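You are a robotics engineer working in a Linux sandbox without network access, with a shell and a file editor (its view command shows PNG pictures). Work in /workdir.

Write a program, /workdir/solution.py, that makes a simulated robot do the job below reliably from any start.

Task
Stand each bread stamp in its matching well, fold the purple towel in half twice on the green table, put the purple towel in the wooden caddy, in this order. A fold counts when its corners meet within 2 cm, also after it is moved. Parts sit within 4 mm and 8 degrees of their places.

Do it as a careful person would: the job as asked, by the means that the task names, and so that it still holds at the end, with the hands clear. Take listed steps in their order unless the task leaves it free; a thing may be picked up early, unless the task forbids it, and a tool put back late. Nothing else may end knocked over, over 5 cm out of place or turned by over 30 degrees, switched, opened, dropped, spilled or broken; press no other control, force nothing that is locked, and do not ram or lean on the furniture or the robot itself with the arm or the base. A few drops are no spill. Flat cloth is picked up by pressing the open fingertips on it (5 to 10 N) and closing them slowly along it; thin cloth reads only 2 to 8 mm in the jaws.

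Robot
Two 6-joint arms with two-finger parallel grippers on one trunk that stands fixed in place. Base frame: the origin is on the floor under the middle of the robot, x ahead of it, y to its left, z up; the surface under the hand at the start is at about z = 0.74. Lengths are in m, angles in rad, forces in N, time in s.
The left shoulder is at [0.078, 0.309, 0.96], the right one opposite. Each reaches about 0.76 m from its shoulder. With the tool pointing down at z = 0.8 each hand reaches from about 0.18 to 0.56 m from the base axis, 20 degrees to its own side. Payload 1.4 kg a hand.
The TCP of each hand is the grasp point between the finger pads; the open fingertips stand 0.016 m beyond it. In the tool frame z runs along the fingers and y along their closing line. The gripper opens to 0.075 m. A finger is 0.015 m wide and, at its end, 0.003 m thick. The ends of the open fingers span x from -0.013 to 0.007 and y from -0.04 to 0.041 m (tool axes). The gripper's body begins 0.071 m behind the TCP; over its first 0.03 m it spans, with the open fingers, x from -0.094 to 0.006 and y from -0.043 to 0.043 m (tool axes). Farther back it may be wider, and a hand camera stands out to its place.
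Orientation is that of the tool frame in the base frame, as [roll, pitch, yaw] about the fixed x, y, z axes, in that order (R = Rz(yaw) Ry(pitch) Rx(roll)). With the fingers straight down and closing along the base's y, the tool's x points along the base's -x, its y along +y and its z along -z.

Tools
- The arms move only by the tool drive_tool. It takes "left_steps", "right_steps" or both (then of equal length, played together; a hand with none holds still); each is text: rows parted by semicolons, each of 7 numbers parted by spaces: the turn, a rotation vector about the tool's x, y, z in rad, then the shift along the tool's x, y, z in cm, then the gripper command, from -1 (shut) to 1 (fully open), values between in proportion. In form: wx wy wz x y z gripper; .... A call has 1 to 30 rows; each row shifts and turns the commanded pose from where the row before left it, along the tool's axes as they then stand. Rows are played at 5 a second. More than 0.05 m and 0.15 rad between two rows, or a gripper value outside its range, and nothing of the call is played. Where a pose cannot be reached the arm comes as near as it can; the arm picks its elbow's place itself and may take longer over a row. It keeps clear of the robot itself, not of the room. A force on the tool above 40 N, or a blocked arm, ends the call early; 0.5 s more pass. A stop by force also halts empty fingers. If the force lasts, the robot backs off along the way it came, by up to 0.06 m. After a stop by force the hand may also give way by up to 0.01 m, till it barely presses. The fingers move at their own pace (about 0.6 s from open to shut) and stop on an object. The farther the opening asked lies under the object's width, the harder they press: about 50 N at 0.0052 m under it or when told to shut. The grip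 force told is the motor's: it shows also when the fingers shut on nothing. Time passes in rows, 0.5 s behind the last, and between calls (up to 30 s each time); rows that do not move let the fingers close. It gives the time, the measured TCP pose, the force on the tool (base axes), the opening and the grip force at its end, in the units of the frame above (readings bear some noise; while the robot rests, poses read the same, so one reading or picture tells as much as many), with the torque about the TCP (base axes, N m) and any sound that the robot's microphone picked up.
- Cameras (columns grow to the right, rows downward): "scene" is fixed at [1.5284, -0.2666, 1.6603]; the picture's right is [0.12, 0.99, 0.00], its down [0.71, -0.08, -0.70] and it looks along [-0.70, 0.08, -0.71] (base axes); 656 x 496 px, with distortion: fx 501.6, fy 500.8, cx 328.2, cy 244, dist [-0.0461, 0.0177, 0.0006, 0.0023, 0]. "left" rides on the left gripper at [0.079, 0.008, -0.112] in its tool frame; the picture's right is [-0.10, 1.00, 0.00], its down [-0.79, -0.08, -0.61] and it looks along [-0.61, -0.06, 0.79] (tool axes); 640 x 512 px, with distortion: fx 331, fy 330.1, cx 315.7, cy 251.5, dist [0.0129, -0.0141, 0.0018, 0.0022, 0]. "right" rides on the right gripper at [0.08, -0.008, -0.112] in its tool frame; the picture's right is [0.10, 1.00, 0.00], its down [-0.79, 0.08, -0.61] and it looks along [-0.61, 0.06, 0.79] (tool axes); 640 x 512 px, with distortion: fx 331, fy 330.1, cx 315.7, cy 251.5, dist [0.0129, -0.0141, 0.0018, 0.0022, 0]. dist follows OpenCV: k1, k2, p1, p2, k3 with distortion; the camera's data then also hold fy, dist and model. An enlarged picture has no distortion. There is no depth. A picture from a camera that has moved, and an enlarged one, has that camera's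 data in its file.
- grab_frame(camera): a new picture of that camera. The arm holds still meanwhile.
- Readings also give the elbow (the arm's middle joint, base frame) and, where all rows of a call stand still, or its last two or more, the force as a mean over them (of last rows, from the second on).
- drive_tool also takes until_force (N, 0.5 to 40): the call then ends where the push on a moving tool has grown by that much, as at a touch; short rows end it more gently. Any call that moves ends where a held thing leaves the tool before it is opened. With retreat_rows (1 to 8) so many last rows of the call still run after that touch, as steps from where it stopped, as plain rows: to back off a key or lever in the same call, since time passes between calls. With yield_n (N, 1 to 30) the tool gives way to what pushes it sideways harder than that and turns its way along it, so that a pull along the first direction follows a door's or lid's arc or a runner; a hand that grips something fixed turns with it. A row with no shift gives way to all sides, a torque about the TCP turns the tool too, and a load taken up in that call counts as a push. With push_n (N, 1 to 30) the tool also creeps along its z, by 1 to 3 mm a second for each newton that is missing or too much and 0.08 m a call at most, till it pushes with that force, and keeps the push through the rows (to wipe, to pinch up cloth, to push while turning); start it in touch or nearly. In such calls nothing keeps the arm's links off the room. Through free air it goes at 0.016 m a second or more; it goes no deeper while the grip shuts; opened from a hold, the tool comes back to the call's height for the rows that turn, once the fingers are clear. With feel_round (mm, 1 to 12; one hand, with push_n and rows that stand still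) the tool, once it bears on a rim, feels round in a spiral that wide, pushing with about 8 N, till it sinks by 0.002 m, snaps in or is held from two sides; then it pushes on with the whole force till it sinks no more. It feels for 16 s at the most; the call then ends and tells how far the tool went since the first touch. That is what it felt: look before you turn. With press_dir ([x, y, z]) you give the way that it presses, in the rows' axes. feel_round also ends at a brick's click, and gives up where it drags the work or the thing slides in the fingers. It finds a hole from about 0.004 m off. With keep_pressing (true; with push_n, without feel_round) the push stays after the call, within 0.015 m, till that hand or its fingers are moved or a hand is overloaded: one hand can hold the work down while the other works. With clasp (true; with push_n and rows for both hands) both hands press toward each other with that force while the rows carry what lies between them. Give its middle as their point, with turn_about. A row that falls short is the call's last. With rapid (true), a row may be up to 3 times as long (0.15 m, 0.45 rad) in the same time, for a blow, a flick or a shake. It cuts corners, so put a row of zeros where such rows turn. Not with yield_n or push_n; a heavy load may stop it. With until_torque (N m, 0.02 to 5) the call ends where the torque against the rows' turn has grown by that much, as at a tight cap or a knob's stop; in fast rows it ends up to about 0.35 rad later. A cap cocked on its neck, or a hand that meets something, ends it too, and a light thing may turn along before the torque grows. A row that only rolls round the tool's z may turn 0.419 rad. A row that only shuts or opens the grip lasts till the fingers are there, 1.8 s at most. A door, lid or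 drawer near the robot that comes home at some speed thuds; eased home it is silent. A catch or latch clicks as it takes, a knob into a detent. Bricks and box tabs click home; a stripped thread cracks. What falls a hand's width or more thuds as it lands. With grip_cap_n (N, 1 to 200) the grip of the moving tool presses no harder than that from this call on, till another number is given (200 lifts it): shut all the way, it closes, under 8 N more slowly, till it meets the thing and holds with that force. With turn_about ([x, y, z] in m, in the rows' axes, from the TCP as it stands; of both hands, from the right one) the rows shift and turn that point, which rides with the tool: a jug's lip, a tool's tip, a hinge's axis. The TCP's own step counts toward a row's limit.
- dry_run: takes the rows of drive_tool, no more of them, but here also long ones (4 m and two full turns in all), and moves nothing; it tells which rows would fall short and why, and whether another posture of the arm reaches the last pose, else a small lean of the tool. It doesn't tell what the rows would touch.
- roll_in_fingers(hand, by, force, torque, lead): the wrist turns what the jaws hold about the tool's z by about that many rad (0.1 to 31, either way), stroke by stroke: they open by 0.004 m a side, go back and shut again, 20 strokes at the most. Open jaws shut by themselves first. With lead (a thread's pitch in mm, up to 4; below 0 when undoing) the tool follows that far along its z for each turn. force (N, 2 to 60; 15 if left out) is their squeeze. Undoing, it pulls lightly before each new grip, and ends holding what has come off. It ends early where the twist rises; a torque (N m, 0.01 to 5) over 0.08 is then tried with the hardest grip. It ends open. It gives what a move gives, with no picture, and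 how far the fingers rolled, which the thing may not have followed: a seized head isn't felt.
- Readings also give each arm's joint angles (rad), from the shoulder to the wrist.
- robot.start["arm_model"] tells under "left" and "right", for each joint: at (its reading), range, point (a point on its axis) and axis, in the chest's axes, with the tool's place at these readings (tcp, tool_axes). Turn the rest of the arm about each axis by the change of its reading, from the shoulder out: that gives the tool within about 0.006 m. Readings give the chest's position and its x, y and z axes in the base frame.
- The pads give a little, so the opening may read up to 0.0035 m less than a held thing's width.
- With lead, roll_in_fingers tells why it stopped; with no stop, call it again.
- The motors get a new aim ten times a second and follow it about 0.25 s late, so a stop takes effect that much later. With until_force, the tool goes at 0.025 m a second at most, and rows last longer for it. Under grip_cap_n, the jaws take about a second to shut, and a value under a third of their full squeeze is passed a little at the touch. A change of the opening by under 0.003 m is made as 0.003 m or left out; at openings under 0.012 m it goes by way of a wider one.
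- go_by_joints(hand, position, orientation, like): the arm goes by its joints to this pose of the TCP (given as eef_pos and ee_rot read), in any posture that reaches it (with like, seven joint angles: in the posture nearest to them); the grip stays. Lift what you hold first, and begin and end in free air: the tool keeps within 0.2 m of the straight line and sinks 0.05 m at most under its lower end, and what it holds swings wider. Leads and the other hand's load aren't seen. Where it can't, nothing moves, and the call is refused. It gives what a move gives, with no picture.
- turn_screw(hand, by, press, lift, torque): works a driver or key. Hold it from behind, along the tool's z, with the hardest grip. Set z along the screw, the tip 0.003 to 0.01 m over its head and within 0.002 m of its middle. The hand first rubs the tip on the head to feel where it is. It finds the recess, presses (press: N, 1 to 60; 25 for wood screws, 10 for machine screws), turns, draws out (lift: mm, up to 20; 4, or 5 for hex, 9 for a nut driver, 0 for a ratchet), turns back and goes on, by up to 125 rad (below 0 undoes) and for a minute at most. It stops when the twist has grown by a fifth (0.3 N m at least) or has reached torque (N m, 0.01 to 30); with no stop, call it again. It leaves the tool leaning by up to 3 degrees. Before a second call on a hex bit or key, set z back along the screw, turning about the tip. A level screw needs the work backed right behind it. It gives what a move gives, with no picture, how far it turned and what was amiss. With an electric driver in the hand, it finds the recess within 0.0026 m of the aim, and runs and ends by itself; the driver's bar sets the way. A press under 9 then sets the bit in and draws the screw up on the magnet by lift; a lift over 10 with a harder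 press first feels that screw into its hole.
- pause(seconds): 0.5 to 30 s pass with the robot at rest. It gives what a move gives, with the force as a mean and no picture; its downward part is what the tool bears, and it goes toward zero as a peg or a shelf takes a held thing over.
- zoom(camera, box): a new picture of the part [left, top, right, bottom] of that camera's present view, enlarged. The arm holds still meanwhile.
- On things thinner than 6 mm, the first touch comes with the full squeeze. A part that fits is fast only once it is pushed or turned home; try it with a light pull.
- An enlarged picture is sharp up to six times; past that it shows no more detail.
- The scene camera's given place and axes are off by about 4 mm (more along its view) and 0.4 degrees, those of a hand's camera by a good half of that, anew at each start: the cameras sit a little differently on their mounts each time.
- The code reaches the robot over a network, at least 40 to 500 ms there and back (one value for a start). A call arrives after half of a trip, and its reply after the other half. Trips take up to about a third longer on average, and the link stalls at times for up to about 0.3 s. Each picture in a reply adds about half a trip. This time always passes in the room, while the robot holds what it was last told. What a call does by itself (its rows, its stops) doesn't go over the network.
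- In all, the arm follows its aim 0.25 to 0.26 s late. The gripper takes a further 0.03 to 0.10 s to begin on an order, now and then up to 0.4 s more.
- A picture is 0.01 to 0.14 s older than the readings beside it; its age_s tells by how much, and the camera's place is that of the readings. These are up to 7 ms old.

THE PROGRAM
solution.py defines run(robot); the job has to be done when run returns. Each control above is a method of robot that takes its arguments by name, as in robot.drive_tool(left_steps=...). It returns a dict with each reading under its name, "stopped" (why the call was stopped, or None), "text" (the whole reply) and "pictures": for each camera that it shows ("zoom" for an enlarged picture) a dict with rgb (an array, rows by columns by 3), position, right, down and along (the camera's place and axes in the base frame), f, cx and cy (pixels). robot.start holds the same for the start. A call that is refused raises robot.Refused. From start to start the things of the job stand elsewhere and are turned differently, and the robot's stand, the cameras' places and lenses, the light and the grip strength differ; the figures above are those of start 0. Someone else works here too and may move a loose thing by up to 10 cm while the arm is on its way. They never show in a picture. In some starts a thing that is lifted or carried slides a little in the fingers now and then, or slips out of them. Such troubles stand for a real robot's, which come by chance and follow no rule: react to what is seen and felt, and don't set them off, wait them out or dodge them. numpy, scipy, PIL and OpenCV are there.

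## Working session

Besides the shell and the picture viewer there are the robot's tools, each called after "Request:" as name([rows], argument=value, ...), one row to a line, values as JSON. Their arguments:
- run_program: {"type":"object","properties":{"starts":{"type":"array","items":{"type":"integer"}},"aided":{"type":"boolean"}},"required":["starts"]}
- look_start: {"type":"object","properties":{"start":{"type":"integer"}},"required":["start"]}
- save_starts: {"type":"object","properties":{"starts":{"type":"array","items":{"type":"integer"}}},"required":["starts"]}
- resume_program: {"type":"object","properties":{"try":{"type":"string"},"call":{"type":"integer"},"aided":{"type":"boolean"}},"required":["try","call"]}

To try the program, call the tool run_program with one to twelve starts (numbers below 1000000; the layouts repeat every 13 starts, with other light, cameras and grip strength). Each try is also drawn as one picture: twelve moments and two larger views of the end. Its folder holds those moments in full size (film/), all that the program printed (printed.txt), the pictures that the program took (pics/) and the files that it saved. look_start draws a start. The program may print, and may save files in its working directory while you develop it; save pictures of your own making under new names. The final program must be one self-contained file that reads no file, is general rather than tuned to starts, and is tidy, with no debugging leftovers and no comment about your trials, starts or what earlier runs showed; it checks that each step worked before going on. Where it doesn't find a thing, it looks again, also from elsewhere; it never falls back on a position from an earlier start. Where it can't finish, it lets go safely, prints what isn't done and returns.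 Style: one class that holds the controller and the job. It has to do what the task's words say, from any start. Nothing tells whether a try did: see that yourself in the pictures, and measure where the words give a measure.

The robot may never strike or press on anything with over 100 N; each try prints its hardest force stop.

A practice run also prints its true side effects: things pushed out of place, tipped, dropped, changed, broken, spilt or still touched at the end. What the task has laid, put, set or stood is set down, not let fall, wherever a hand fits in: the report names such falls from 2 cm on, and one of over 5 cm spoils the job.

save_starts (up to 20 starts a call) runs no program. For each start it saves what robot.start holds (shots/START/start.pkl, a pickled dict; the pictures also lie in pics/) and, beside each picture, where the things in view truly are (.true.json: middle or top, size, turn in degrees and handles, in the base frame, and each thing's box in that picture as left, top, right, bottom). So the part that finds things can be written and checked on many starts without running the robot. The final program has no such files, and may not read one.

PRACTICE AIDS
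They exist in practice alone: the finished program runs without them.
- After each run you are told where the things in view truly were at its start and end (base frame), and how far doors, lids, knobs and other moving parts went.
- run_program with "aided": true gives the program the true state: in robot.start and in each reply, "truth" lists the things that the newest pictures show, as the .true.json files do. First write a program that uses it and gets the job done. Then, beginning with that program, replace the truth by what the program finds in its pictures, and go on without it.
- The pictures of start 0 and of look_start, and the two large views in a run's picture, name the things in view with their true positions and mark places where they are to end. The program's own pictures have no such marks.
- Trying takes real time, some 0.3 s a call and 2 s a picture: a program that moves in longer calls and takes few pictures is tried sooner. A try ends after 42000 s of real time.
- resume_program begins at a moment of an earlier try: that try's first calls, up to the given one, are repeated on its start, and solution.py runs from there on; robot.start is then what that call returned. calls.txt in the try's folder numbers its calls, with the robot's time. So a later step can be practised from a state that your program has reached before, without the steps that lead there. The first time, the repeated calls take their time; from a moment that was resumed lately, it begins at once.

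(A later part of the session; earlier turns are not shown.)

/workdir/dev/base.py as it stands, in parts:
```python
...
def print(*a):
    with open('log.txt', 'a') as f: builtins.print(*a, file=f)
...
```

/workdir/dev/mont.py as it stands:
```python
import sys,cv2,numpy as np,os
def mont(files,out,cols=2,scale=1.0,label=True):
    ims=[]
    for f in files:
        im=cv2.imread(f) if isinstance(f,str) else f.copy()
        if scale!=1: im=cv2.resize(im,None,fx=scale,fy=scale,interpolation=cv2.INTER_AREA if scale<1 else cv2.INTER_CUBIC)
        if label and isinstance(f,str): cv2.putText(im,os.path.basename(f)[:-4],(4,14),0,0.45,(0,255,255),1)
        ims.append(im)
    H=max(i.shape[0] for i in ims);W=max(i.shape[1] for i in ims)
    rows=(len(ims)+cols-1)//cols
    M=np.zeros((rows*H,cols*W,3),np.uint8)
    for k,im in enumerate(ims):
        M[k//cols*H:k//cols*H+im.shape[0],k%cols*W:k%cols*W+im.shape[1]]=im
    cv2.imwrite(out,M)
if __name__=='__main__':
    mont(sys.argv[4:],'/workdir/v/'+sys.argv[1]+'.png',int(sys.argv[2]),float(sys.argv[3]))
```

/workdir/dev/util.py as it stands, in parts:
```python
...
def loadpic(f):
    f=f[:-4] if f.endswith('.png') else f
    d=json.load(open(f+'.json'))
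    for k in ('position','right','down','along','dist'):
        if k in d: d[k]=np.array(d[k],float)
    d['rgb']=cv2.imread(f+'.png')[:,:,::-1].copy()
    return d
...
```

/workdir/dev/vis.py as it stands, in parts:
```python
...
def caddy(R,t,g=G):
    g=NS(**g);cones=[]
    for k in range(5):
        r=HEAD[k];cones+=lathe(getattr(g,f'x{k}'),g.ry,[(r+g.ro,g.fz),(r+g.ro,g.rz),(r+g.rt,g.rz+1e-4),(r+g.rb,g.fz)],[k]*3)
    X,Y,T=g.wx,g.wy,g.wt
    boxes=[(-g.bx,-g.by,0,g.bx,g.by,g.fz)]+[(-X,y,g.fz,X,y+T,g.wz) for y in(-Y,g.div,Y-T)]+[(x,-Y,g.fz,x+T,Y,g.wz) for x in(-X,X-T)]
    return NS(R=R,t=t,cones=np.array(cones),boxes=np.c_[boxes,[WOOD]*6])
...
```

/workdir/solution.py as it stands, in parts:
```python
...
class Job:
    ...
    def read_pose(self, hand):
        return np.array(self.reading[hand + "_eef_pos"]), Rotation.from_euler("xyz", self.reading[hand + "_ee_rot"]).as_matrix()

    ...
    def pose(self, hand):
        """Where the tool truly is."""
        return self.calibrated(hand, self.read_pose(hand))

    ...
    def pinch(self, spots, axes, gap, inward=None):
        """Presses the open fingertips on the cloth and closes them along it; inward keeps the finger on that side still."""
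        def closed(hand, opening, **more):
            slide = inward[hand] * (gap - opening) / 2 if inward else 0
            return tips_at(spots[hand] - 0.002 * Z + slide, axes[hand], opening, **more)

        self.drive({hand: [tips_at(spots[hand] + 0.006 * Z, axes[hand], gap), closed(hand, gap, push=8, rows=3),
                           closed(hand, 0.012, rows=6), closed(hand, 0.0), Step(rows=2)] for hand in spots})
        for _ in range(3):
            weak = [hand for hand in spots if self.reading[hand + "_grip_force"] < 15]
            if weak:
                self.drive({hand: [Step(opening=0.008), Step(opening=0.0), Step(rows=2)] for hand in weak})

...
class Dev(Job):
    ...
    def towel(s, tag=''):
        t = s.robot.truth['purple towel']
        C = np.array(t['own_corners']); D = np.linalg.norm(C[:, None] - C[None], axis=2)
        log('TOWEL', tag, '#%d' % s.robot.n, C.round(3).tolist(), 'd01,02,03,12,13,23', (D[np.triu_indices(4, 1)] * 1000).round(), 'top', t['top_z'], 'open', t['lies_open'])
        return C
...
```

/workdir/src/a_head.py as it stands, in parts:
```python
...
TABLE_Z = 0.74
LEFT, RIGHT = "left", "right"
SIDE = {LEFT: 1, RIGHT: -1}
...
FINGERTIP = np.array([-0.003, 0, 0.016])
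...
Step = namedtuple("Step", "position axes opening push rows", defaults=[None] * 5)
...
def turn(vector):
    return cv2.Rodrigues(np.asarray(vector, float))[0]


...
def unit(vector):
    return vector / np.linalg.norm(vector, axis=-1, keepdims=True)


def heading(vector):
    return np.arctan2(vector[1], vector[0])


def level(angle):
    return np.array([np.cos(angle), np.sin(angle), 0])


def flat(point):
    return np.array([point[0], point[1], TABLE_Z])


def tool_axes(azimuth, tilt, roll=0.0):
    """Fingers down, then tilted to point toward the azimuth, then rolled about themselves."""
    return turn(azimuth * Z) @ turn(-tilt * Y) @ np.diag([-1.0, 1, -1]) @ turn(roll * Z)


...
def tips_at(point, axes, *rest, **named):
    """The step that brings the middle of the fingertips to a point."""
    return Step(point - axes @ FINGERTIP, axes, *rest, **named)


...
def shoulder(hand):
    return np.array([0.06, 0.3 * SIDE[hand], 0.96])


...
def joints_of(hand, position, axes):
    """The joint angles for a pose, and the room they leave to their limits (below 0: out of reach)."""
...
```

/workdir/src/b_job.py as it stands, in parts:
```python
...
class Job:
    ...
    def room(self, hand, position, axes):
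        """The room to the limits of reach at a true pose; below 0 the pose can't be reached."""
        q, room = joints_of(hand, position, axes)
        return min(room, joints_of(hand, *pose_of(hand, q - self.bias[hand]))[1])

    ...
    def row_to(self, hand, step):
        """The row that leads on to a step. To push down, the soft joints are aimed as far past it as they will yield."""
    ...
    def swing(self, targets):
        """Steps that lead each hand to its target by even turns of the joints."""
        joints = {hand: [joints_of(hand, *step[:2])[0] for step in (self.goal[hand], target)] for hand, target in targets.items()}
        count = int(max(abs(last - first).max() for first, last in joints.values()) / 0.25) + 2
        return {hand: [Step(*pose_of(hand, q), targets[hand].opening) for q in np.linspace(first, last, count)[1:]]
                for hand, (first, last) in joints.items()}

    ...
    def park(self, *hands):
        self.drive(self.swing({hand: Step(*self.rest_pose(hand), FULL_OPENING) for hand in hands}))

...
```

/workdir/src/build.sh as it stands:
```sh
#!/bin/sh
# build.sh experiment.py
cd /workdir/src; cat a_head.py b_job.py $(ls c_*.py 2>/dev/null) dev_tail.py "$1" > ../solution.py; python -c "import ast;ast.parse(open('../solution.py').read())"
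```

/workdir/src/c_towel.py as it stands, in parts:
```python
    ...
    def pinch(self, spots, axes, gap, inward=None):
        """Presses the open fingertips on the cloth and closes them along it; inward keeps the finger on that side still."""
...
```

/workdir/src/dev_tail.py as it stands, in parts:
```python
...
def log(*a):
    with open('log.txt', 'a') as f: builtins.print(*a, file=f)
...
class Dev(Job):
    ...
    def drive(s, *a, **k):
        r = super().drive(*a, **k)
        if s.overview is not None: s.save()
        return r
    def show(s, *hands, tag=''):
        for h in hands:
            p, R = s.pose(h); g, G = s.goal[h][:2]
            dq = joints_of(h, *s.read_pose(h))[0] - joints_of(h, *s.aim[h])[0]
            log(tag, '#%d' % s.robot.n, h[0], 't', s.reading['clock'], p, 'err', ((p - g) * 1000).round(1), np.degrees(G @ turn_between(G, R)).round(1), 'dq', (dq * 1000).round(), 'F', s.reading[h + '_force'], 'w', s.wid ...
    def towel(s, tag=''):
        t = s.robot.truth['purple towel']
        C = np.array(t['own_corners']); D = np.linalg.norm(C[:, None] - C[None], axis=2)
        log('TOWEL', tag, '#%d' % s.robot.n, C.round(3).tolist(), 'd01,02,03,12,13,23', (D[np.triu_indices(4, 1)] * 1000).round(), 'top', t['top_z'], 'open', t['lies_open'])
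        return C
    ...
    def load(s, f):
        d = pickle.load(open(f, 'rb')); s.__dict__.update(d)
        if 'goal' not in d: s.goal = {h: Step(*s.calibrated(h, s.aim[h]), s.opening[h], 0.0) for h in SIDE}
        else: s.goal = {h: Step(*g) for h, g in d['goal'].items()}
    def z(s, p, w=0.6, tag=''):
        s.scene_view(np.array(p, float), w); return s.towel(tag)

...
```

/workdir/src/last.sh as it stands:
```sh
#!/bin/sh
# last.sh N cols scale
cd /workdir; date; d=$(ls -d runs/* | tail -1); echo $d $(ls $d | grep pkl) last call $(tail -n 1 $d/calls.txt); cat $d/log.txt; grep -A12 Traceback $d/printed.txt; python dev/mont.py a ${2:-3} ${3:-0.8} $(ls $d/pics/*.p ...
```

View /workdir/v/a.png

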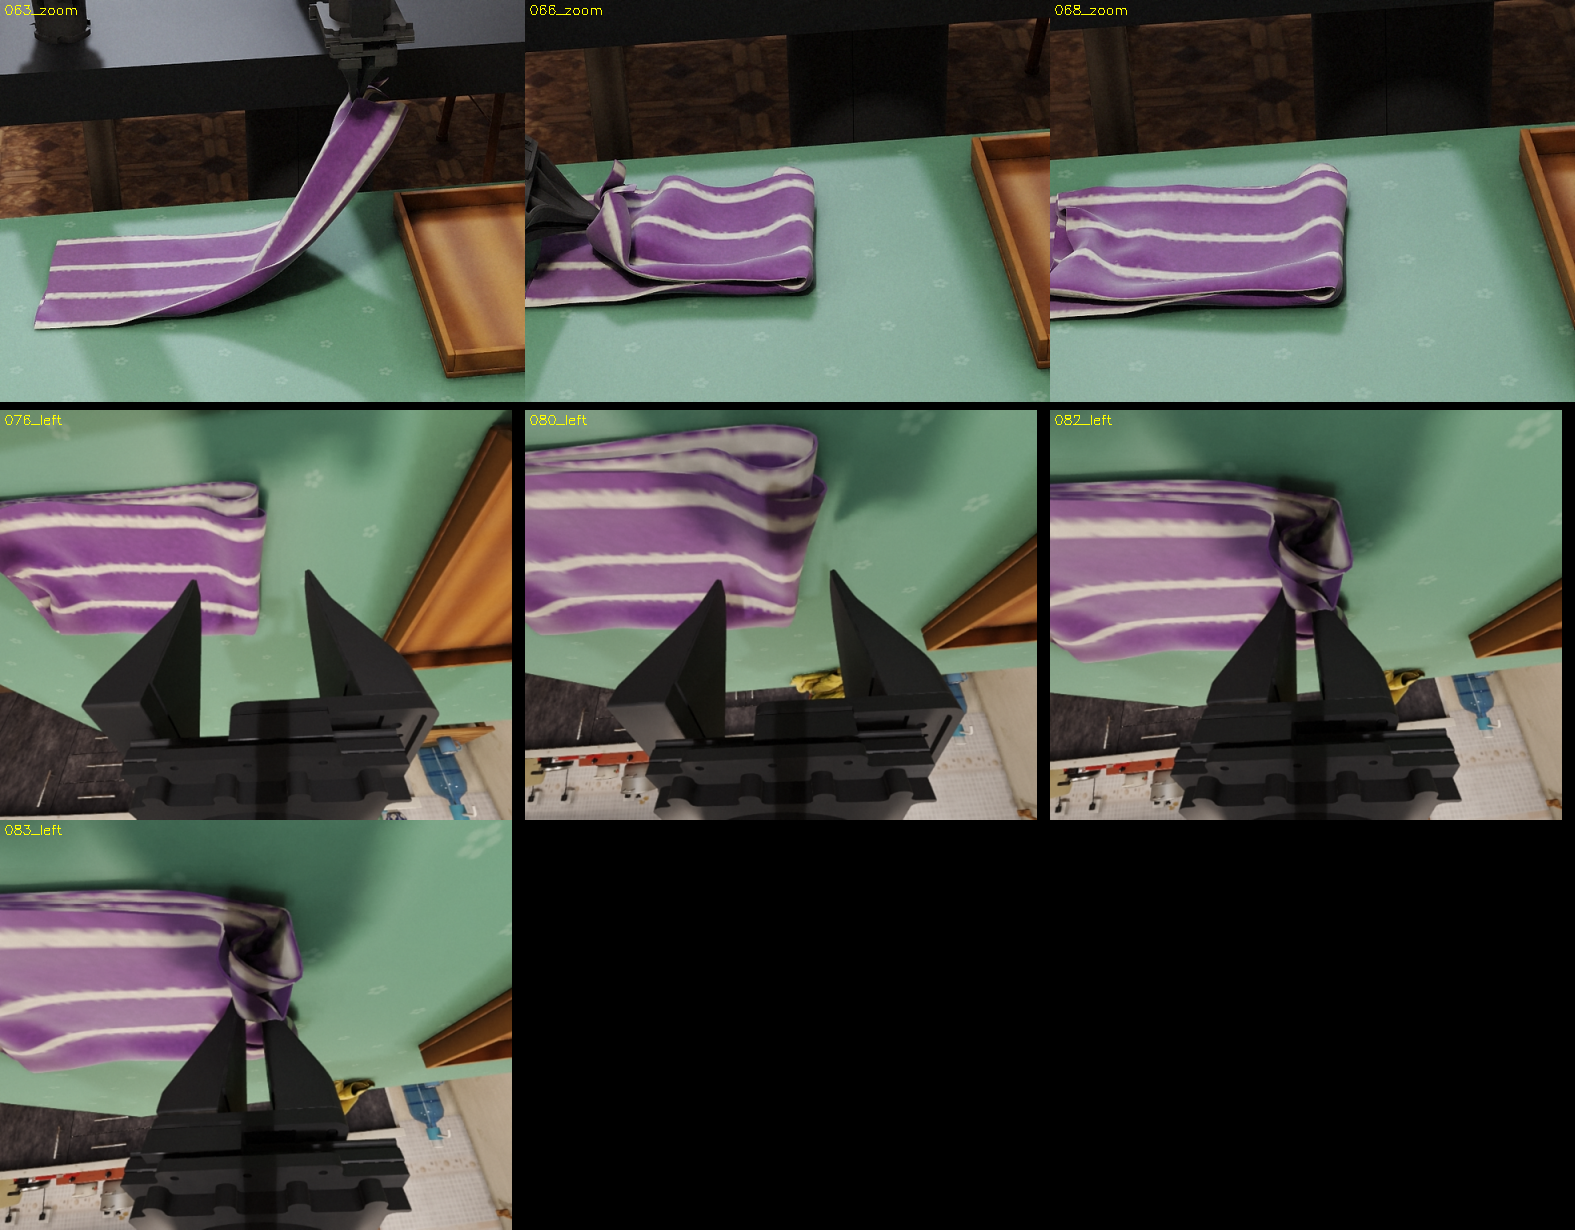

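```bash
cd /workdir/src; cat > e16.py <<'EOF'
def run(robot):
    j = Dev(robot); j.load('/workdir/runs/024_start4/004_state.pkl'); t0 = time.time()
    view, P, K = j.strip([0.41, -0.21, 0.74]); C = j.towel() + j.off
    err = K[2] - flat(C.mean(0)); log('err', err, 'off', j.off)
    P = P - err; K = [k - err for k in K]
    gap = 0.065
    yr = K[2][1] + 0.045; xr = P[abs(P[:, 1] - yr) < 0.01][:, 0].max()
    inward = {LEFT: unit(-X - Y), RIGHT: -X}
    B = {LEFT: K[0] + 0.052 * inward[LEFT], RIGHT: flat([xr - 0.042, yr])}
    M = {h: B[h] - gap / 2 * inward[h] for h in SIDE}
    base = {LEFT: tool_axes(-np.pi / 4, 0), RIGHT: tool_axes(np.pi / 2, 0)}
    A = {LEFT: j.leaned(LEFT, M[LEFT] + 0.0 * Z, base[LEFT], 0.12), RIGHT: tool_axes(np.pi / 2, 0.3)}
    A[LEFT] = tool_axes(-np.pi / 4, np.arccos(-A[LEFT][2, 2]))
    A = {h: turn(0.07 * np.cross(inward[h], Z)) @ A[h] for h in SIDE}
    log(B, [A[h][:, 2] for h in SIDE], [(A[h][:, 1] * np.sign(A[h][:, 1] @ inward[h])) for h in SIDE])
    span = np.linalg.norm(B[LEFT] - B[RIGHT]); a0 = heading(B[LEFT] - B[RIGHT]); m0 = (B[LEFT] + B[RIGHT]) / 2
    wall = j.caddy.t[1] - 0.137; cx = j.caddy.t[0]
    def at(h, m, a, least=0.0):
        p = m + SIDE[h] * span / 2 * level(a)
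        spin = (a - a0) * (0.75 if h == LEFT else 1)
        return tips_at(p, j.leaned(h, p, turn(spin * Z) @ tool_axes(heading(-base[h][:, 0]), least)), push=0)
    path = [(m0 + [-0.015, 0, 0.03], a0, 0.3), (m0 + [-0.07, 0, 0.15], a0, 0.3), (np.array([0.43, wall - 0.15, 0.9]), a0 / 2, 0.2), (np.array([cx, wall - 0.05, 0.885]), 0, 0)]
    path += [(np.array([cx, wall + dy, TABLE_Z + z]), 0, 0) for dy, z in ((0.02, 0.125), (0.06, 0.08), (0.1, 0.045), (0.135, 0.025))]
    for m, a, l in path: log([(round(j.room(h, *at(h, m, a, l)[:2]), 2), at(h, m, a, l).axes[:, 2].round(2), joints_of(h, *at(h, m, a, l)[:2])[0][5].round(2)) for h in SIDE])
    j.drive(j.swing({h: tips_at(M[h] + 0.05 * Z, A[h], gap) for h in SIDE})); j.drive({h: [tips_at(M[h] + 0.025 * Z, A[h])] for h in SIDE}); j.z([0.43, -0.2, 0.76], 0.4, 'hover')
    j.pinch(M, A, gap, inward); j.show(*SIDE); j.z([0.43, -0.2, 0.76], 0.4, 'pinched')
    def go(part, pace=0.03):
        log(j.drive({h: [at(h, *p) for p in part] for h in SIDE}, pace=pace)); j.show(*SIDE)
    go(path[:2]); j.z([0.4, -0.2, 0.83], 0.45, 'up')
    go(path[2:4]); j.z([cx, wall - 0.05, 0.83], 0.45, 'turned')
    go(path[4:], 0.02); j.z([cx, wall + 0.1, 0.76], 0.45, 'laid')
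    j.drive({h: [Step(opening=0.025, rows=2), at(h, path[-1][0] + [0, 0.02, -0.005], 0), at(h, path[-1][0] + [0, -0.01, 0.1], 0)] for h in SIDE}, pace=0.025)
    j.park(RIGHT); j.park(LEFT); j.z([cx, wall + 0.1, 0.75], 0.4, 'in')
    log('real', time.time() - t0)
EOF
./build.sh e16.py; ls ../runs/024_start4; tail -n 3 ../runs/024_start4/calls.txt
```

```text
004_state.pkl
calls.txt
film
film.png
log.txt
pics
printed.txt
solution.py
56 109.5 s zoom
57 114.3 s drive_tool
58 114.4 s grab_frame
```

```bash
cd /workdir; cat dev/util.py; cat > dev/mock.py <<'EOF'
"""mock.py state.pkl zoom_picture_stem [left_stem right_stem]: runs solution.py on an ideal arm with fixed pictures."""
import sys, os, pickle, json, importlib.util, numpy as np, cv2
from scipy.spatial.transform import Rotation
sys.path.insert(0, '/workdir'); sys.path.insert(0, '/workdir/dev')
import solution as S
from util import loadpic
class Mock:
    class Refused(Exception): pass
    def __init__(s, state, pics):
        d = pickle.load(open(state, 'rb')); s.pose = {h: (np.array(p), np.array(R)) for h, (p, R) in d['aim'].items()}; s.pics = pics; s.w = {h: 0.075 for h in S.SIDE}; s.t = 0
        s.start = s.reply()
    def reply(s, **more):
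        r = dict(clock=s.t, stopped=None, text='', truth=[dict(name='purple towel', own_corners=[[0.33, -0.31, 0.745]] * 4, top_z=0, lies_open=0)], **more)
        for h, (p, R) in s.pose.items():
            r.update({h + '_eef_pos': list(p), h + '_ee_rot': list(Rotation.from_matrix(R).as_euler('xyz')), h + '_width': max(s.w[h], 0.004), h + '_grip_force': 50, h + '_force': [0, 0, 0]})
        return r
    def drive_tool(s, **k):
        for h in S.SIDE:
            if h + '_steps' not in k: continue
            rows = [np.array(r.split(), float) for r in k[h + '_steps'].split(';')]; p, R = s.pose[h]
            for r in rows:
                assert np.linalg.norm(r[:3]) <= 0.15 and np.linalg.norm(r[3:6]) <= 5 and abs(r[6]) <= 1.0001, (h, r)
                p, R = p + R @ r[3:6] / 100, R @ S.turn(r[:3]); s.w[h] = (r[6] + 1) / 2 * 0.075
            s.pose[h] = p, R
        s.t += 0.2 * len(rows) + 0.5
        return s.reply()
    def zoom(s, **k): return s.reply(pictures=dict(zoom=s.pics[0]))
    def grab_frame(s, camera): return s.reply(pictures={camera: s.pics[dict(scene=0, left=1, right=2)[camera] % len(s.pics)]})
    def pause(s, seconds): return s.reply()
m = Mock(os.path.abspath(sys.argv[1]), [loadpic(os.path.abspath(f)) for f in sys.argv[2:]])
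os.makedirs('/tmp/mock_start4', exist_ok=True); os.chdir('/tmp/mock_start4'); os.system('rm -f *')
S.log = print; S.Dev.show = lambda *a, **k: None
_t = S.Dev.towel
def quiet(s, tag=''): return np.array(s.robot.truth['purple towel']['own_corners'])
S.Dev.towel = quiet
S.run(m); print('mock time', m.t)
EOF
python dev/mock.py runs/024_start4/004_state.pkl runs/024_start4/pics/074_zoom
```

```text
import numpy as np, cv2, json, pickle, glob, os
from scipy.spatial.transform import Rotation as Rot
from scipy.optimize import least_squares
np.set_printoptions(precision=4, suppress=True, linewidth=170)
def loadpic(f):
    f=f[:-4] if f.endswith('.png') else f
    d=json.load(open(f+'.json'))
    for k in ('position','right','down','along','dist'):
        if k in d: d[k]=np.array(d[k],float)
    d['rgb']=cv2.imread(f+'.png')[:,:,::-1].copy()
    return d
def camR(p): return np.stack([p['right'],p['down'],p['along']],1)
def K(p): return np.array([[p['f'],0,p['cx']],[0,p.get('fy',p['f']),p['cy']],[0,0,1.]])
def proj(p,P):
    Q=(np.atleast_2d(P)-p['position'])@camR(p)
    return cv2.projectPoints(Q.reshape(-1,1,3),np.zeros(3),np.zeros(3),K(p),p.get('dist',np.zeros(5)))[0].reshape(-1,2)
def ray(p,uv):
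    n=cv2.undistortPoints(np.array(uv,float).reshape(-1,1,2),K(p),p.get('dist',np.zeros(5))).reshape(-1,2)
    return np.c_[n,np.ones(len(n))]@camR(p).T
def onz(p,uv,z):
    d=ray(p,uv); return p['position']+d*((z-p['position'][2])/d[:,2])[:,None]
def ortho(p,z,x0,x1,y0,y1,res=0.0005):
    xs=np.arange(x0,x1,res);ys=np.arange(y0,y1,res)
    X,Y=np.meshgrid(xs,ys,indexing='ij')
    uv=proj(p,np.c_[X.ravel(),Y.ravel(),np.full(X.size,z)]).astype(np.float32).reshape(*X.shape,2)
    return cv2.remap(p['rgb'],uv[...,0],uv[...,1],cv2.INTER_CUBIC)
def save(n,rgb): cv2.imwrite(f'/workdir/v/{n}.png',np.ascontiguousarray(rgb[:,:,::-1]))
K [[0.504, -0.12], [0.327, -0.102], [0.345, -0.323], [0.501, -0.342]]
err [ 0.0086 -0.01    0.    ] off [ 0.0064 -0.0025  0.    ]
{'left': array([ 0.459 , -0.1466,  0.74  ]), 'right': array([ 0.4504, -0.2675,  0.74  ])} [array([ 0.2696, -0.3582, -0.8939]), array([-0.0668,  0.2955, -0.953 ])] [array([-0.7054, -0.7054,  0.0699]), array([-0.9976,  0.    ,  0.0699])]
[(np.float64(0.1), array([ 0.28, -0.29, -0.91]), np.float64(0.07)), (np.float64(0.51), array([ 0.  ,  0.3 , -0.96]), np.float64(-1.52))]
[(np.float64(0.14), array([ 0.28, -0.3 , -0.91]), np.float64(0.15)), (np.float64(0.46), array([ 0.  ,  0.3 , -0.96]), np.float64(-1.51))]
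[(np.float64(0.1), array([ 0.19, -0.32, -0.93]), np.float64(-0.62)), (np.float64(0.56), array([ 0.14,  0.15, -0.98]), np.float64(-0.36))]
[(np.float64(0.13), array([ 0.27, -0.17, -0.95]), np.float64(-1.28)), (np.float64(0.13), array([ 0.05,  0.04, -1.  ]), np.float64(0.58))]
[(np.float64(0.11), array([ 0.13, -0.06, -0.99]), np.float64(-1.38)), (np.float64(0.1), array([ 0.12,  0.13, -0.98]), np.float64(0.68))]
[(np.float64(0.11), array([ 0.02, -0.01, -1.  ]), np.float64(-1.45)), (np.float64(0.11), array([ 0.16,  0.18, -0.97]), np.float64(0.73))]
[(np.float64(0.29), array([ 0.,  0., -1.]), np.float64(-1.52)), (np.float64(0.14), array([ 0.21,  0.26, -0.94]), np.float64(0.78))]
[(np.float64(0.37), array([ 0.,  0., -1.]), np.float64(-1.59)), (np.float64(0.11), array([ 0.24,  0.33, -0.91]), np.float64(0.82))]
  TEXT 2 
  TEXT 3 
  TEXT 5 
  TEXT 7 
None
  TEXT 9 
None
  TEXT 11 
None
  TEXT 13 
  TEXT 14 
  TEXT 15 
real 0.7028088569641113
mock time 28.1
```

```bash
cd /workdir/src; sed -i 's/yr = K\[2\]\[1\] + 0.045/yr = K[2][1] + 0.025/; s/K\[0\] + 0.052 \* inward/K[0] + 0.045 * inward/; s/    def at(h, m, a, least=0.0):/    def at(h, m, a, least=0.0):\n        if h == RIGHT: least = max(least, 0.35)/' e16.py; ./build.sh e16.py; cd ..; python dev/mock.py runs/024_start4/004_state.pkl runs/024_start4/pics/074_zoom | head -12
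```

```text
K [[0.504, -0.12], [0.327, -0.102], [0.345, -0.323], [0.501, -0.342]]
err [ 0.0086 -0.01    0.    ] off [ 0.0064 -0.0025  0.    ]
{'left': array([ 0.464 , -0.1417,  0.74  ]), 'right': array([ 0.4504, -0.2875,  0.74  ])} [array([ 0.2696, -0.3582, -0.8939]), array([-0.0668,  0.2955, -0.953 ])] [array([-0.7054, -0.7054,  0.0699]), array([-0.9976,  0.    ,  0.0699])]
[(np.float64(0.11), array([ 0.28, -0.29, -0.91]), np.float64(0.06)), (np.float64(0.43), array([ 0.  ,  0.34, -0.94]), np.float64(-1.6))]
[(np.float64(0.1), array([ 0.27, -0.28, -0.92]), np.float64(0.14)), (np.float64(0.42), array([ 0.  ,  0.34, -0.94]), np.float64(-1.61))]
[(np.float64(0.13), array([ 0.21, -0.33, -0.92]), np.float64(-0.64)), (np.float64(0.76), array([ 0.23,  0.25, -0.94]), np.float64(-0.39))]
[(np.float64(0.13), array([ 0.3 , -0.18, -0.94]), np.float64(-1.27)), (np.float64(0.61), array([ 0.34,  0.03, -0.94]), np.float64(0.63))]
[(np.float64(0.15), array([ 0.18, -0.08, -0.98]), np.float64(-1.38)), (np.float64(0.39), array([ 0.34,  0.03, -0.94]), np.float64(0.73))]
[(np.float64(0.14), array([ 0.07, -0.03, -1.  ]), np.float64(-1.45)), (np.float64(0.21), array([ 0.34,  0.03, -0.94]), np.float64(0.78))]
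[(np.float64(0.17), array([ 0.,  0., -1.]), np.float64(-1.52)), (np.float64(0.12), array([ 0.38,  0.08, -0.92]), np.float64(0.83))]
[(np.float64(0.31), array([ 0.,  0., -1.]), np.float64(-1.58)), (np.float64(0.11), array([ 0.43,  0.15, -0.89]), np.float64(0.86))]
  TEXT 2 
```

Request:
resume_program(try="024_start4", call=56, aided=true)

```text
start 4: the program ran to its end; ended at 144 s after 16 calls; force stops 0; side effects: none; picture: runs/028_start4/film.png
truly, at the start (base frame, m): wooden caddy middle [0.47, 0.19, 0.755], turned 90.0 degrees; smallest bread stamp middle [0.479, 0.393, 0.796], turned 92.0 degrees; small bread stamp middle [0.612, 0.427, 0.796], turned 101.0 degrees; medium bread stamp middle [0.342, 0.416, 0.796], turned -164.0 degrees; large bread stamp middle [0.418, 0.391, 0.796], turned 92.0 degrees; largest bread stamp middle [0.546, 0.395, 0.796], turned 92.0 degrees; purple towel middle [0.457, -0.304, 0.741], its own corners [[0.643, -0.087, 0.741], [0.329, -0.055, 0.742], [0.278, -0.513, 0.741], [0.593, -0.546, 0.74]], 100% lying open; green table top [0.67, 0.07, 0.74], turned 90.0 degrees; wooden caddy top [0.47, 0.154, 0.748], turned 90.0 degrees; stamp board middle [0.482, 0.393, 0.745], turned 92.0 degrees
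truly, at the end (base frame, m): wooden caddy middle [0.47, 0.19, 0.755], turned 90.0 degrees; smallest bread stamp middle [0.479, 0.393, 0.796], turned 92.0 degrees; small bread stamp middle [0.612, 0.427, 0.796], turned 101.0 degrees; medium bread stamp middle [0.342, 0.416, 0.796], turned -164.0 degrees; large bread stamp middle [0.418, 0.391, 0.796], turned 92.0 degrees; largest bread stamp middle [0.546, 0.395, 0.796], turned 92.0 degrees; purple towel middle [0.389, 0.095, 0.768], its own corners [[0.355, 0.003, 0.741], [0.368, -0.007, 0.741], [0.356, -0.017, 0.741], [0.384, -0.004, 0.741]], 20% lying open; green table top [0.67, 0.07, 0.74], turned 90.0 degrees; wooden caddy top [0.47, 0.154, 0.748], turned 90.0 degrees; stamp board middle [0.482, 0.393, 0.745], turned 92.0 degrees
```

```bash
cd /workdir; src/last.sh 6 3 0.8
```

```text
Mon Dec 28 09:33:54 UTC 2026
runs/028_start4 002_state.pkl 003_state.pkl 005_state.pkl 007_state.pkl 009_state.pkl 011_state.pkl 013_state.pkl 014_state.pkl 015_state.pkl last call 72 144.0 s zoom
TOWEL strip #1 [[0.337, -0.309, 0.749], [0.328, -0.31, 0.744], [0.329, -0.317, 0.743], [0.328, -0.313, 0.741]] d01,02,03,12,13,23 [10. 13. 13.  7.  4.  5.] top 0.764 open 0.27
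K [[0.502, -0.119], [0.327, -0.102], [0.344, -0.322], [0.5, -0.342]]
TOWEL  #1 [[0.337, -0.309, 0.749], [0.328, -0.31, 0.744], [0.329, -0.317, 0.743], [0.328, -0.313, 0.741]] d01,02,03,12,13,23 [10. 13. 13.  7.  4.  5.] top 0.764 open 0.27
err [ 0.0075 -0.0069  0.    ] off [ 0.0064 -0.0025  0.    ]
{'left': array([ 0.4628, -0.1441,  0.74  ]), 'right': array([ 0.4515, -0.2898,  0.74  ])} [array([ 0.2696, -0.3582, -0.8939]), array([-0.0668,  0.2955, -0.953 ])] [array([-0.7054, -0.7054,  0.0699]), array([-0.9976,  0.    ,  0.0699])]
[(np.float64(0.15), array([ 0.29, -0.31, -0.9 ]), np.float64(0.07)), (np.float64(0.42), array([ 0.  ,  0.34, -0.94]), np.float64(-1.61))]
[(np.float64(0.14), array([ 0.28, -0.3 , -0.91]), np.float64(0.14)), (np.float64(0.42), array([ 0.  ,  0.34, -0.94]), np.float64(-1.62))]
[(np.float64(0.14), array([ 0.21, -0.33, -0.92]), np.float64(-0.64)), (np.float64(0.76), array([ 0.23,  0.25, -0.94]), np.float64(-0.38))]
[(np.float64(0.14), array([ 0.3 , -0.18, -0.94]), np.float64(-1.28)), (np.float64(0.6), array([ 0.34,  0.03, -0.94]), np.float64(0.64))]
[(np.float64(0.1), array([ 0.16, -0.08, -0.98]), np.float64(-1.39)), (np.float64(0.38), array([ 0.34,  0.03, -0.94]), np.float64(0.75))]
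[(np.float64(0.1), array([ 0.06, -0.02, -1.  ]), np.float64(-1.46)), (np.float64(0.21), array([ 0.34,  0.03, -0.94]), np.float64(0.8))]
[(np.float64(0.18), array([ 0.,  0., -1.]), np.float64(-1.53)), (np.float64(0.11), array([ 0.38,  0.07, -0.92]), np.float64(0.84))]
[(np.float64(0.32), array([ 0.,  0., -1.]), np.float64(-1.59)), (np.float64(0.1), array([ 0.43,  0.15, -0.89]), np.float64(0.88))]
TOWEL hover #4 [[0.337, -0.309, 0.749], [0.328, -0.31, 0.744], [0.329, -0.317, 0.743], [0.328, -0.313, 0.741]] d01,02,03,12,13,23 [10. 13. 13.  7.  4.  5.] top 0.764 open 0.27
 #5 l t 120.1 [ 0.4658 -0.132   0.7608] err [9.3 4.5 9.9] [ 0.2 -1.   0.8] dq [-12. -64. -58. -39.   7.  -4.] F [0.3, 1.0, 10.1] w 0.0038 57.0
 #5 r t 120.1 [ 0.4659 -0.2981  0.755 ] err [13.4 -0.8  2.6] [-0.4 -2.6  0.3] dq [  1. -37. -35. -13.  -5.  -2.] F [1.6, -0.6, 6.4] w 0.0034 17.0
TOWEL pinched #6 [[0.341, -0.3, 0.747], [0.334, -0.303, 0.743], [0.337, -0.312, 0.743], [0.335, -0.307, 0.741]] d01,02,03,12,13,23 [ 9. 13. 11.  9.  5.  6.] top 0.765 open 0.23
None
 #7 l t 122.8 [ 0.388  -0.1387  0.8986] err [ 1.6 -1.4 -4.7] [ 0.2  0.1 -0.1] dq [ -1.  19. -18.   2.  -0.  -3.] F [-4.8, 5.1, -2.7] w 0.0038 56.6
 #7 r t 122.8 [ 0.3809 -0.2968  0.9033] err [-0.6  1.3 -0.7] [-0.3  0.7  0.1] dq [ 7.  9. -8.  9.  6.  6.] F [-2.3, 1.0, -1.5] w 0.0034 16.6
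TOWEL up #8 [[0.346, -0.3, 0.757], [0.351, -0.304, 0.748], [0.358, -0.313, 0.749], [0.359, -0.306, 0.744]] d01,02,03,12,13,23 [11. 19. 19. 11.  9.  9.] top 0.907 open 0.1
  TEXT 9 right hand out of reach, approached as far as the arm can: row 9 (row 9: the arm would meet the other arm; short by 0.021 m and 0.105 rad)
None
 #9 l t 125.6 [ 0.5118 -0.0216  0.9156] err [-33.9 -27.8  15.9] [-9.8  7.1 14.8] dq [  36.    8. -107.   87.  -94.  350.] F [-2.7, 2.4, 0.8] w 0.0038 56.6
 #9 r t 125.6 [ 0.3746 -0.1056  0.9063] err [ -20.4 -105.4    7.3] [-0.3  1.4 28.3] dq [-200. -319.  435. -163. -225. -662.] F [-1.3, -2.5, -2.4] w 0.0032 16.1
TOWEL turned #10 [[0.365, -0.08, 0.761], [0.366, -0.086, 0.75], [0.358, -0.097, 0.75], [0.365, -0.093, 0.747]] d01,02,03,12,13,23 [13. 21. 19. 14.  8.  9.] top 0.916 open 0.1
None
 #11 l t 129.3 [0.457  0.1335 0.7751] err [-93.4 -54.8  -5.9] [-8.6  7.7 13.9] dq [ 105. -206.  405. -160. -197.  345.] F [4.8, -4.1, 2.5] w 0.0038 57.1
 #11 r t 129.3 [0.307  0.0673 0.8011] err [ -86.8 -115.8   23.1] [ 0.7 -3.2 27.4] dq [ -12. -711. 1265. -687. -179. -467.] F [1.4, -1.9, 1.2] w 0.0032 15.9
TOWEL laid #12 [[0.361, -0.002, 0.741], [0.377, -0.01, 0.741], [0.366, -0.023, 0.741], [0.389, -0.008, 0.741]] d01,02,03,12,13,23 [18. 22. 29. 17. 12. 27.] top 0.803 open 0.16
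  TEXT 14 right hand out of reach, approached as far as the arm can: row 12 (row 12: joint 4 at its end (1 is at the shoulder); short by 0.02 m and 0.017 rad)
  TEXT 15 left hand out of reach, approached as far as the arm can: row 17 (row 17: joint 4 at its end (1 is at the shoulder); short by 0.018 m and 0.105 rad)
TOWEL in #16 [[0.355, 0.003, 0.741], [0.368, -0.007, 0.741], [0.356, -0.017, 0.741], [0.384, -0.004, 0.741]] d01,02,03,12,13,23 [16. 20. 30. 16. 16. 31.] top 0.809 open 0.2
real 252.4889109134674
```

View /workdir/v/a.png

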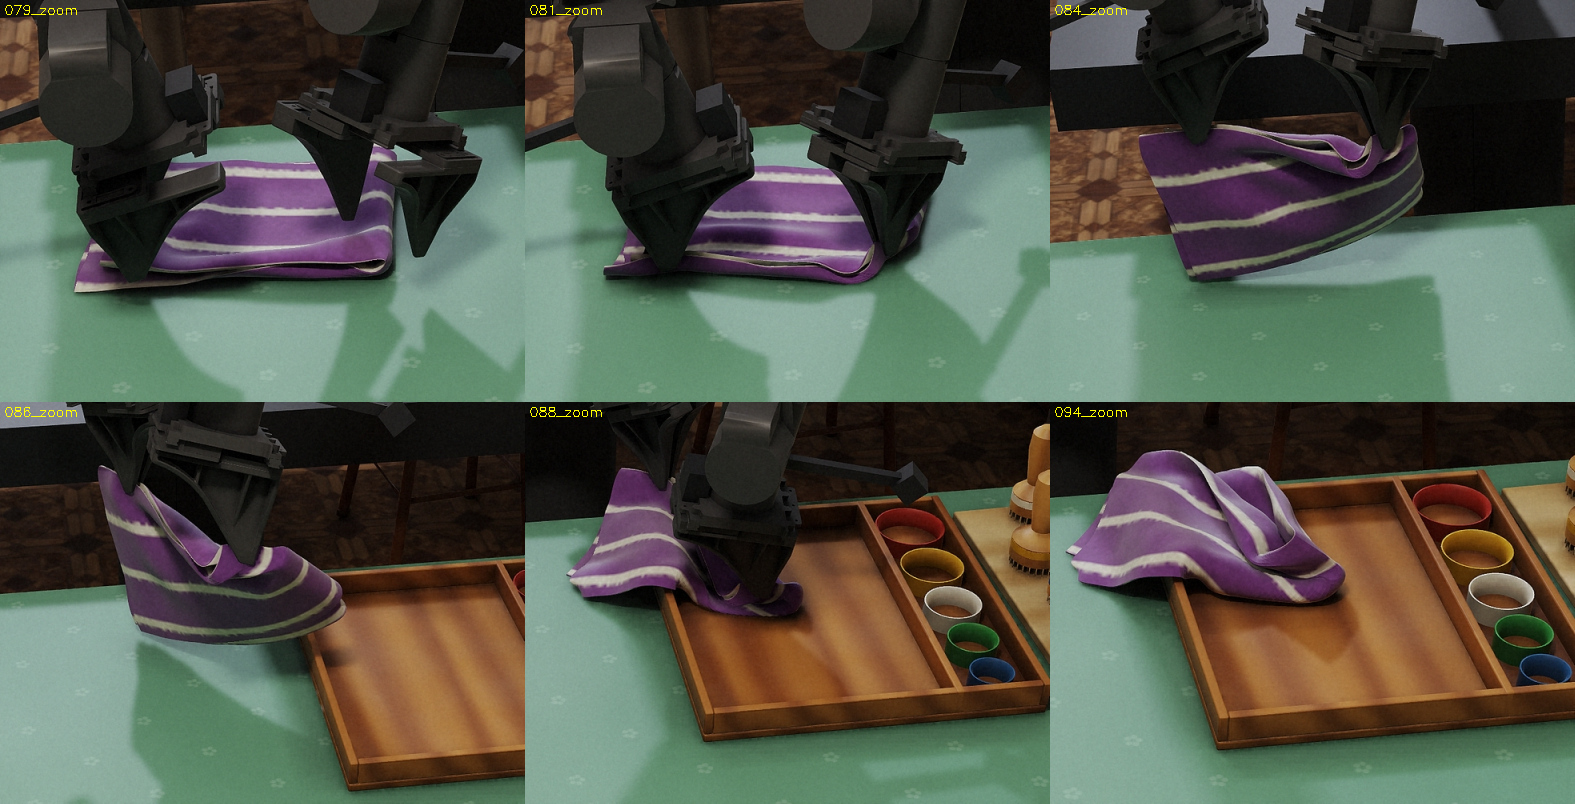

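```bash
cd /workdir/src; cat > e17.py <<'EOF'
def tilted(j, h, p, az, least, room=0.1):
    way = np.cross(unit(flat(p) - flat(shoulder(h))), Z)
    for t in np.arange(least, 1.3, 0.02):
        R = turn(t * way) @ tool_axes(az, 0)
        if j.room(h, p - R @ FINGERTIP, R) > room: break
    return tips_at(p, R, push=0)
def dry(j, plans):
    aim, goal = dict(j.aim), dict(j.goal)
    k = {h + '_steps': ';'.join(j.row_to(h, s._replace(opening=0.0)) for s in plans[h]) for h in plans}
    j.aim, j.goal = aim, goal
    return j.robot.dry_run(**k)
def run(robot):
    j = Dev(robot); j.load('/workdir/runs/028_start4/007_state.pkl'); t0 = time.time()
    first = True
    for cx, cy in ((0.47, 0.19), (0.52, 0.24), (0.52, 0.097), (0.47, 0.097)):
      wall = cy - 0.137
      for span in (0.146, 0.12):
        for lean in (0.35, 0.5, 0.65, 0.8):
            path = [([0.385, -0.217, 0.9], 1), ([0.42, wall - 0.2, 0.9], 0.75), ([0.44, wall - 0.15, 0.9], 0.5), ([cx - 0.01, wall - 0.1, 0.89], 0.25), ([cx, wall - 0.05, 0.885], 0)]
            path += [([cx, wall + dy, TABLE_Z + z], 0) for dy, z in ((0.02, 0.125), (0.06, 0.08), (0.1, 0.045), (0.15, 0.025))]
            az = {LEFT: (-100, -45), RIGHT: (15, 90)}
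            plans = {h: [tilted(j, h, np.array(m) + SIDE[h] * span / 2 * level(f * np.pi / 2), np.radians(az[h][0] + f * (az[h][1] - az[h][0])), lean if h == RIGHT else 0.4 * f) for m, f in path] for h in SIDE}
            r = dry(j, plans)
            if first: log(r.keys()); first = False
            log(cx, cy, span, lean, r['text'].replace('\n', ' ')[:330])
    log('real', time.time() - t0)
EOF
./build.sh e17.py; cat ../runs/028_start4/calls.txt | tail -n 16 | head -9
```

```text
57 109.7 s zoom
58 115.3 s drive_tool
59 116.1 s drive_tool
60 116.2 s zoom
61 120.1 s drive_tool
62 120.3 s zoom
63 122.8 s drive_tool
64 123.0 s zoom
65 125.6 s drive_tool
```

Request:
resume_program(try="028_start4", call=63, aided=true)

```text
start 4: the program ran to its end; ended at 128 s after 32 calls; force stops 0; side effects: bc towel is still touched; picture: runs/029_start4/film.png
truly, at the start (base frame, m): wooden caddy middle [0.47, 0.19, 0.755], turned 90.0 degrees; smallest bread stamp middle [0.479, 0.393, 0.796], turned 92.0 degrees; small bread stamp middle [0.612, 0.427, 0.796], turned 101.0 degrees; medium bread stamp middle [0.342, 0.416, 0.796], turned -164.0 degrees; large bread stamp middle [0.418, 0.391, 0.796], turned 92.0 degrees; largest bread stamp middle [0.546, 0.395, 0.796], turned 92.0 degrees; purple towel middle [0.457, -0.304, 0.741], its own corners [[0.643, -0.087, 0.741], [0.329, -0.055, 0.742], [0.278, -0.513, 0.741], [0.593, -0.546, 0.74]], 100% lying open; green table top [0.67, 0.07, 0.74], turned 90.0 degrees; wooden caddy top [0.47, 0.154, 0.748], turned 90.0 degrees; stamp board middle [0.482, 0.393, 0.745], turned 92.0 degrees
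truly, at the end (base frame, m): wooden caddy middle [0.47, 0.19, 0.755], turned 90.0 degrees; smallest bread stamp middle [0.479, 0.393, 0.796], turned 92.0 degrees; small bread stamp middle [0.612, 0.427, 0.796], turned 101.0 degrees; medium bread stamp middle [0.342, 0.416, 0.796], turned -164.0 degrees; large bread stamp middle [0.418, 0.391, 0.796], turned 92.0 degrees; largest bread stamp middle [0.546, 0.395, 0.796], turned 92.0 degrees; purple towel middle [0.368, -0.211, 0.835], its own corners [[0.349, -0.299, 0.756], [0.355, -0.303, 0.748], [0.365, -0.312, 0.748], [0.364, -0.305, 0.744]], 10% lying open; green table top [0.67, 0.07, 0.74], turned 90.0 degrees; wooden caddy top [0.47, 0.154, 0.748], turned 90.0 degrees
```

```bash
cd /workdir; src/last.sh 1 1 0.8 2>&1 | cut -c1-300
```

```text
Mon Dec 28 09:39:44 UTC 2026
runs/029_start4 last call 95 127.8 s dry_run
dict_keys(['stopped', 'text', 'right hand would fall short', 'truth', 'pictures'])
0.47 0.19 0.146 0.35 right hand would fall short: row 4, 5, 6, 7, 8, 9 (row 4: the arm would meet the other arm; short by 0.046 m and 0.227 rad; no clear posture reaches the last pose from here)
0.47 0.19 0.146 0.5 right hand would fall short: row 5, 6, 7, 8 (row 5: the arm would meet the other arm; short by 0.067 m and 0.297 rad; no clear posture reaches the last pose from here)
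0.47 0.19 0.146 0.65 every row is in reach
0.47 0.19 0.146 0.8 every row is in reach
0.47 0.19 0.12 0.35 right hand would fall short: row 1, 2, 3, 4, 5, 6, 7, 8, 9 (row 1: the arm would meet the other arm; short by 0.002 m and 0.052 rad; no clear posture reaches the last pose from here)
0.47 0.19 0.12 0.5 right hand would fall short: row 4, 5, 6, 7, 8, 9 (row 4: the arm would meet the other arm; short by 0.039 m and 0.209 rad; no clear posture reaches the last pose from here)
0.47 0.19 0.12 0.65 right hand would fall short: row 5, 6 (row 5: the arm would meet the other arm; short by 0.04 m and 0.209 rad; no clear posture reaches the last pose from here)
0.47 0.19 0.12 0.8 every row is in reach
0.52 0.24 0.146 0.35 left hand would fall short: row 4 (row 4: the arm would meet the other arm; short by 0.021 m and 0.07 rad; another posture of the arm reaches the last pose) right hand would fall short: row 4, 5, 6, 7, 8 (row 4: the arm would meet the other arm; short by 0.077 m and 0.279 rad; n
0.52 0.24 0.146 0.5 left hand would fall short: row 8 (row 8: the arm would meet the other arm; short by 0.019 m and 0.035 rad; another posture of the arm reaches the last pose) right hand would fall short: row 4, 5, 6, 7, 8 (row 4: the arm would meet the other arm; short by 0.021 m and 0.087 rad; n
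0.52 0.24 0.146 0.65 right hand would fall short: row 5, 6 (row 5: the arm would meet the other arm; short by 0.037 m and 0.175 rad; no clear posture reaches the last pose from here)
0.52 0.24 0.146 0.8 every row is in reach
0.52 0.24 0.12 0.35 right hand would fall short: row 1, 2, 3, 4, 5, 6, 7, 8 (row 1: the arm would meet the other arm; short by 0.002 m and 0.052 rad; no clear posture reaches the last pose from here; it does with the tool turned by [0.209, -0.419, -0.244] rad about the base axes)
0.52 0.24 0.12 0.5 right hand would fall short: row 4, 5, 6, 7, 8 (row 4: the arm would meet the other arm; short by 0.071 m and 0.262 rad; no clear posture reaches the last pose from here; it does with the tool turned by [0.209, -0.419, -0.244] rad about the base axes)
0.52 0.24 0.12 0.65 right hand would fall short: row 5, 6, 7 (row 5: the arm would meet the other arm; short by 0.068 m and 0.332 rad; no clear posture reaches the last pose from here; it does with the tool turned by [0.209, -0.419, -0.244] rad about the base axes)
0.52 0.24 0.12 0.8 every row is in reach
0.52 0.097 0.146 0.35 right hand would fall short: row 4, 5, 6, 7, 8, 9 (row 4: the arm would meet the other arm; short by 0.025 m and 0.105 rad; no clear posture reaches the last pose from here)
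0.52 0.097 0.146 0.5 right hand would fall short: row 5, 6, 7, 8, 9 (row 5: the arm would meet the other arm; short by 0.042 m and 0.192 rad; no clear posture reaches the last pose from here)
0.52 0.097 0.146 0.65 right hand would fall short: row 5, 6, 7, 8 (row 5: the arm would meet the other arm; short by 0.004 m and 0.017 rad; no clear posture reaches the last pose from here)
0.52 0.097 0.146 0.8 every row is in reach
0.52 0.097 0.12 0.35 left hand would fall short: row 2 (row 2: the arm would meet the other arm; short by 0.054 m and 0.297 rad; another posture of the arm reaches the last pose) right hand would fall short: row 1, 2, 3, 4, 5, 6, 7, 8, 9 (row 1: the arm would meet the other arm; short by 0.002 m and
0.52 0.097 0.12 0.5 left hand would fall short: row 5 (row 5: the arm would meet the other arm; short by 0.016 m and 0.14 rad; another posture of the arm reaches the last pose) right hand would fall short: row 4, 5, 6, 7, 8, 9 (row 4: the arm would meet the other arm; short by 0.012 m and 0.052 rad;
0.52 0.097 0.12 0.65 right hand would fall short: row 5, 6, 7, 8, 9 (row 5: the arm would meet the other arm; short by 0.041 m and 0.209 rad; no clear posture reaches the last pose from here)
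0.52 0.097 0.12 0.8 right hand would fall short: row 5 (row 5: the arm would meet the other arm; short by 0.007 m and 0.035 rad; no clear posture reaches the last pose from here)
0.47 0.097 0.146 0.35 right hand would fall short: row 4, 5, 6, 7, 8, 9 (row 4: the arm would meet the other arm; short by 0.004 m and 0.017 rad; no clear posture reaches the last pose from here)
0.47 0.097 0.146 0.5 right hand would fall short: row 5, 6, 7, 8 (row 5: the arm would meet the other arm; short by 0.042 m and 0.192 rad; no clear posture reaches the last pose from here)
0.47 0.097 0.146 0.65 every row is in reach
0.47 0.097 0.146 0.8 every row is in reach
0.47 0.097 0.12 0.35 left hand would fall short: row 2 (row 2: the arm would meet the other arm; short by 0.054 m and 0.297 rad; another posture of the arm reaches the last pose) right hand would fall short: row 1, 2, 3, 4, 5, 6, 7, 8, 9 (row 1: the arm would meet the other arm; short by 0.002 m and
0.47 0.097 0.12 0.5 left hand would fall short: row 6, 7 (row 6: the arm would meet the other arm; short by 0.024 m and 0.07 rad; another posture of the arm reaches the last pose) right hand would fall short: row 5, 6, 7, 8, 9 (row 5: the arm would meet the other arm; short by 0.063 m and 0.314 rad;
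0.47 0.097 0.12 0.65 right hand would fall short: row 5, 6, 7 (row 5: the arm would meet the other arm; short by 0.023 m and 0.122 rad; no clear posture reaches the last pose from here)
0.47 0.097 0.12 0.8 every row is in reach
real 74.6177613735199
ls: cannot access 'runs/029_start4/pics/*.png': No such file or directory
Traceback (most recent call last):
  File "/workdir/dev/mont.py", line 16, in <module>
    mont(sys.argv[4:],'/workdir/v/'+sys.argv[1]+'.png',int(sys.argv[2]),float(sys.argv[3]))
    ~~~~^^^^^^^^^^^^^^^^^^^^^^^^^^^^^^^^^^^^^^^^^^^^^^^^^^^^^^^^^^^^^^^^^^^^^^^^^^^^^^^^^^^
  File "/workdir/dev/mont.py", line 9, in mont
    H=max(i.shape[0] for i in ims);W=max(i.shape[1] for i in ims)
ValueError: max() iterable argument is empty
```

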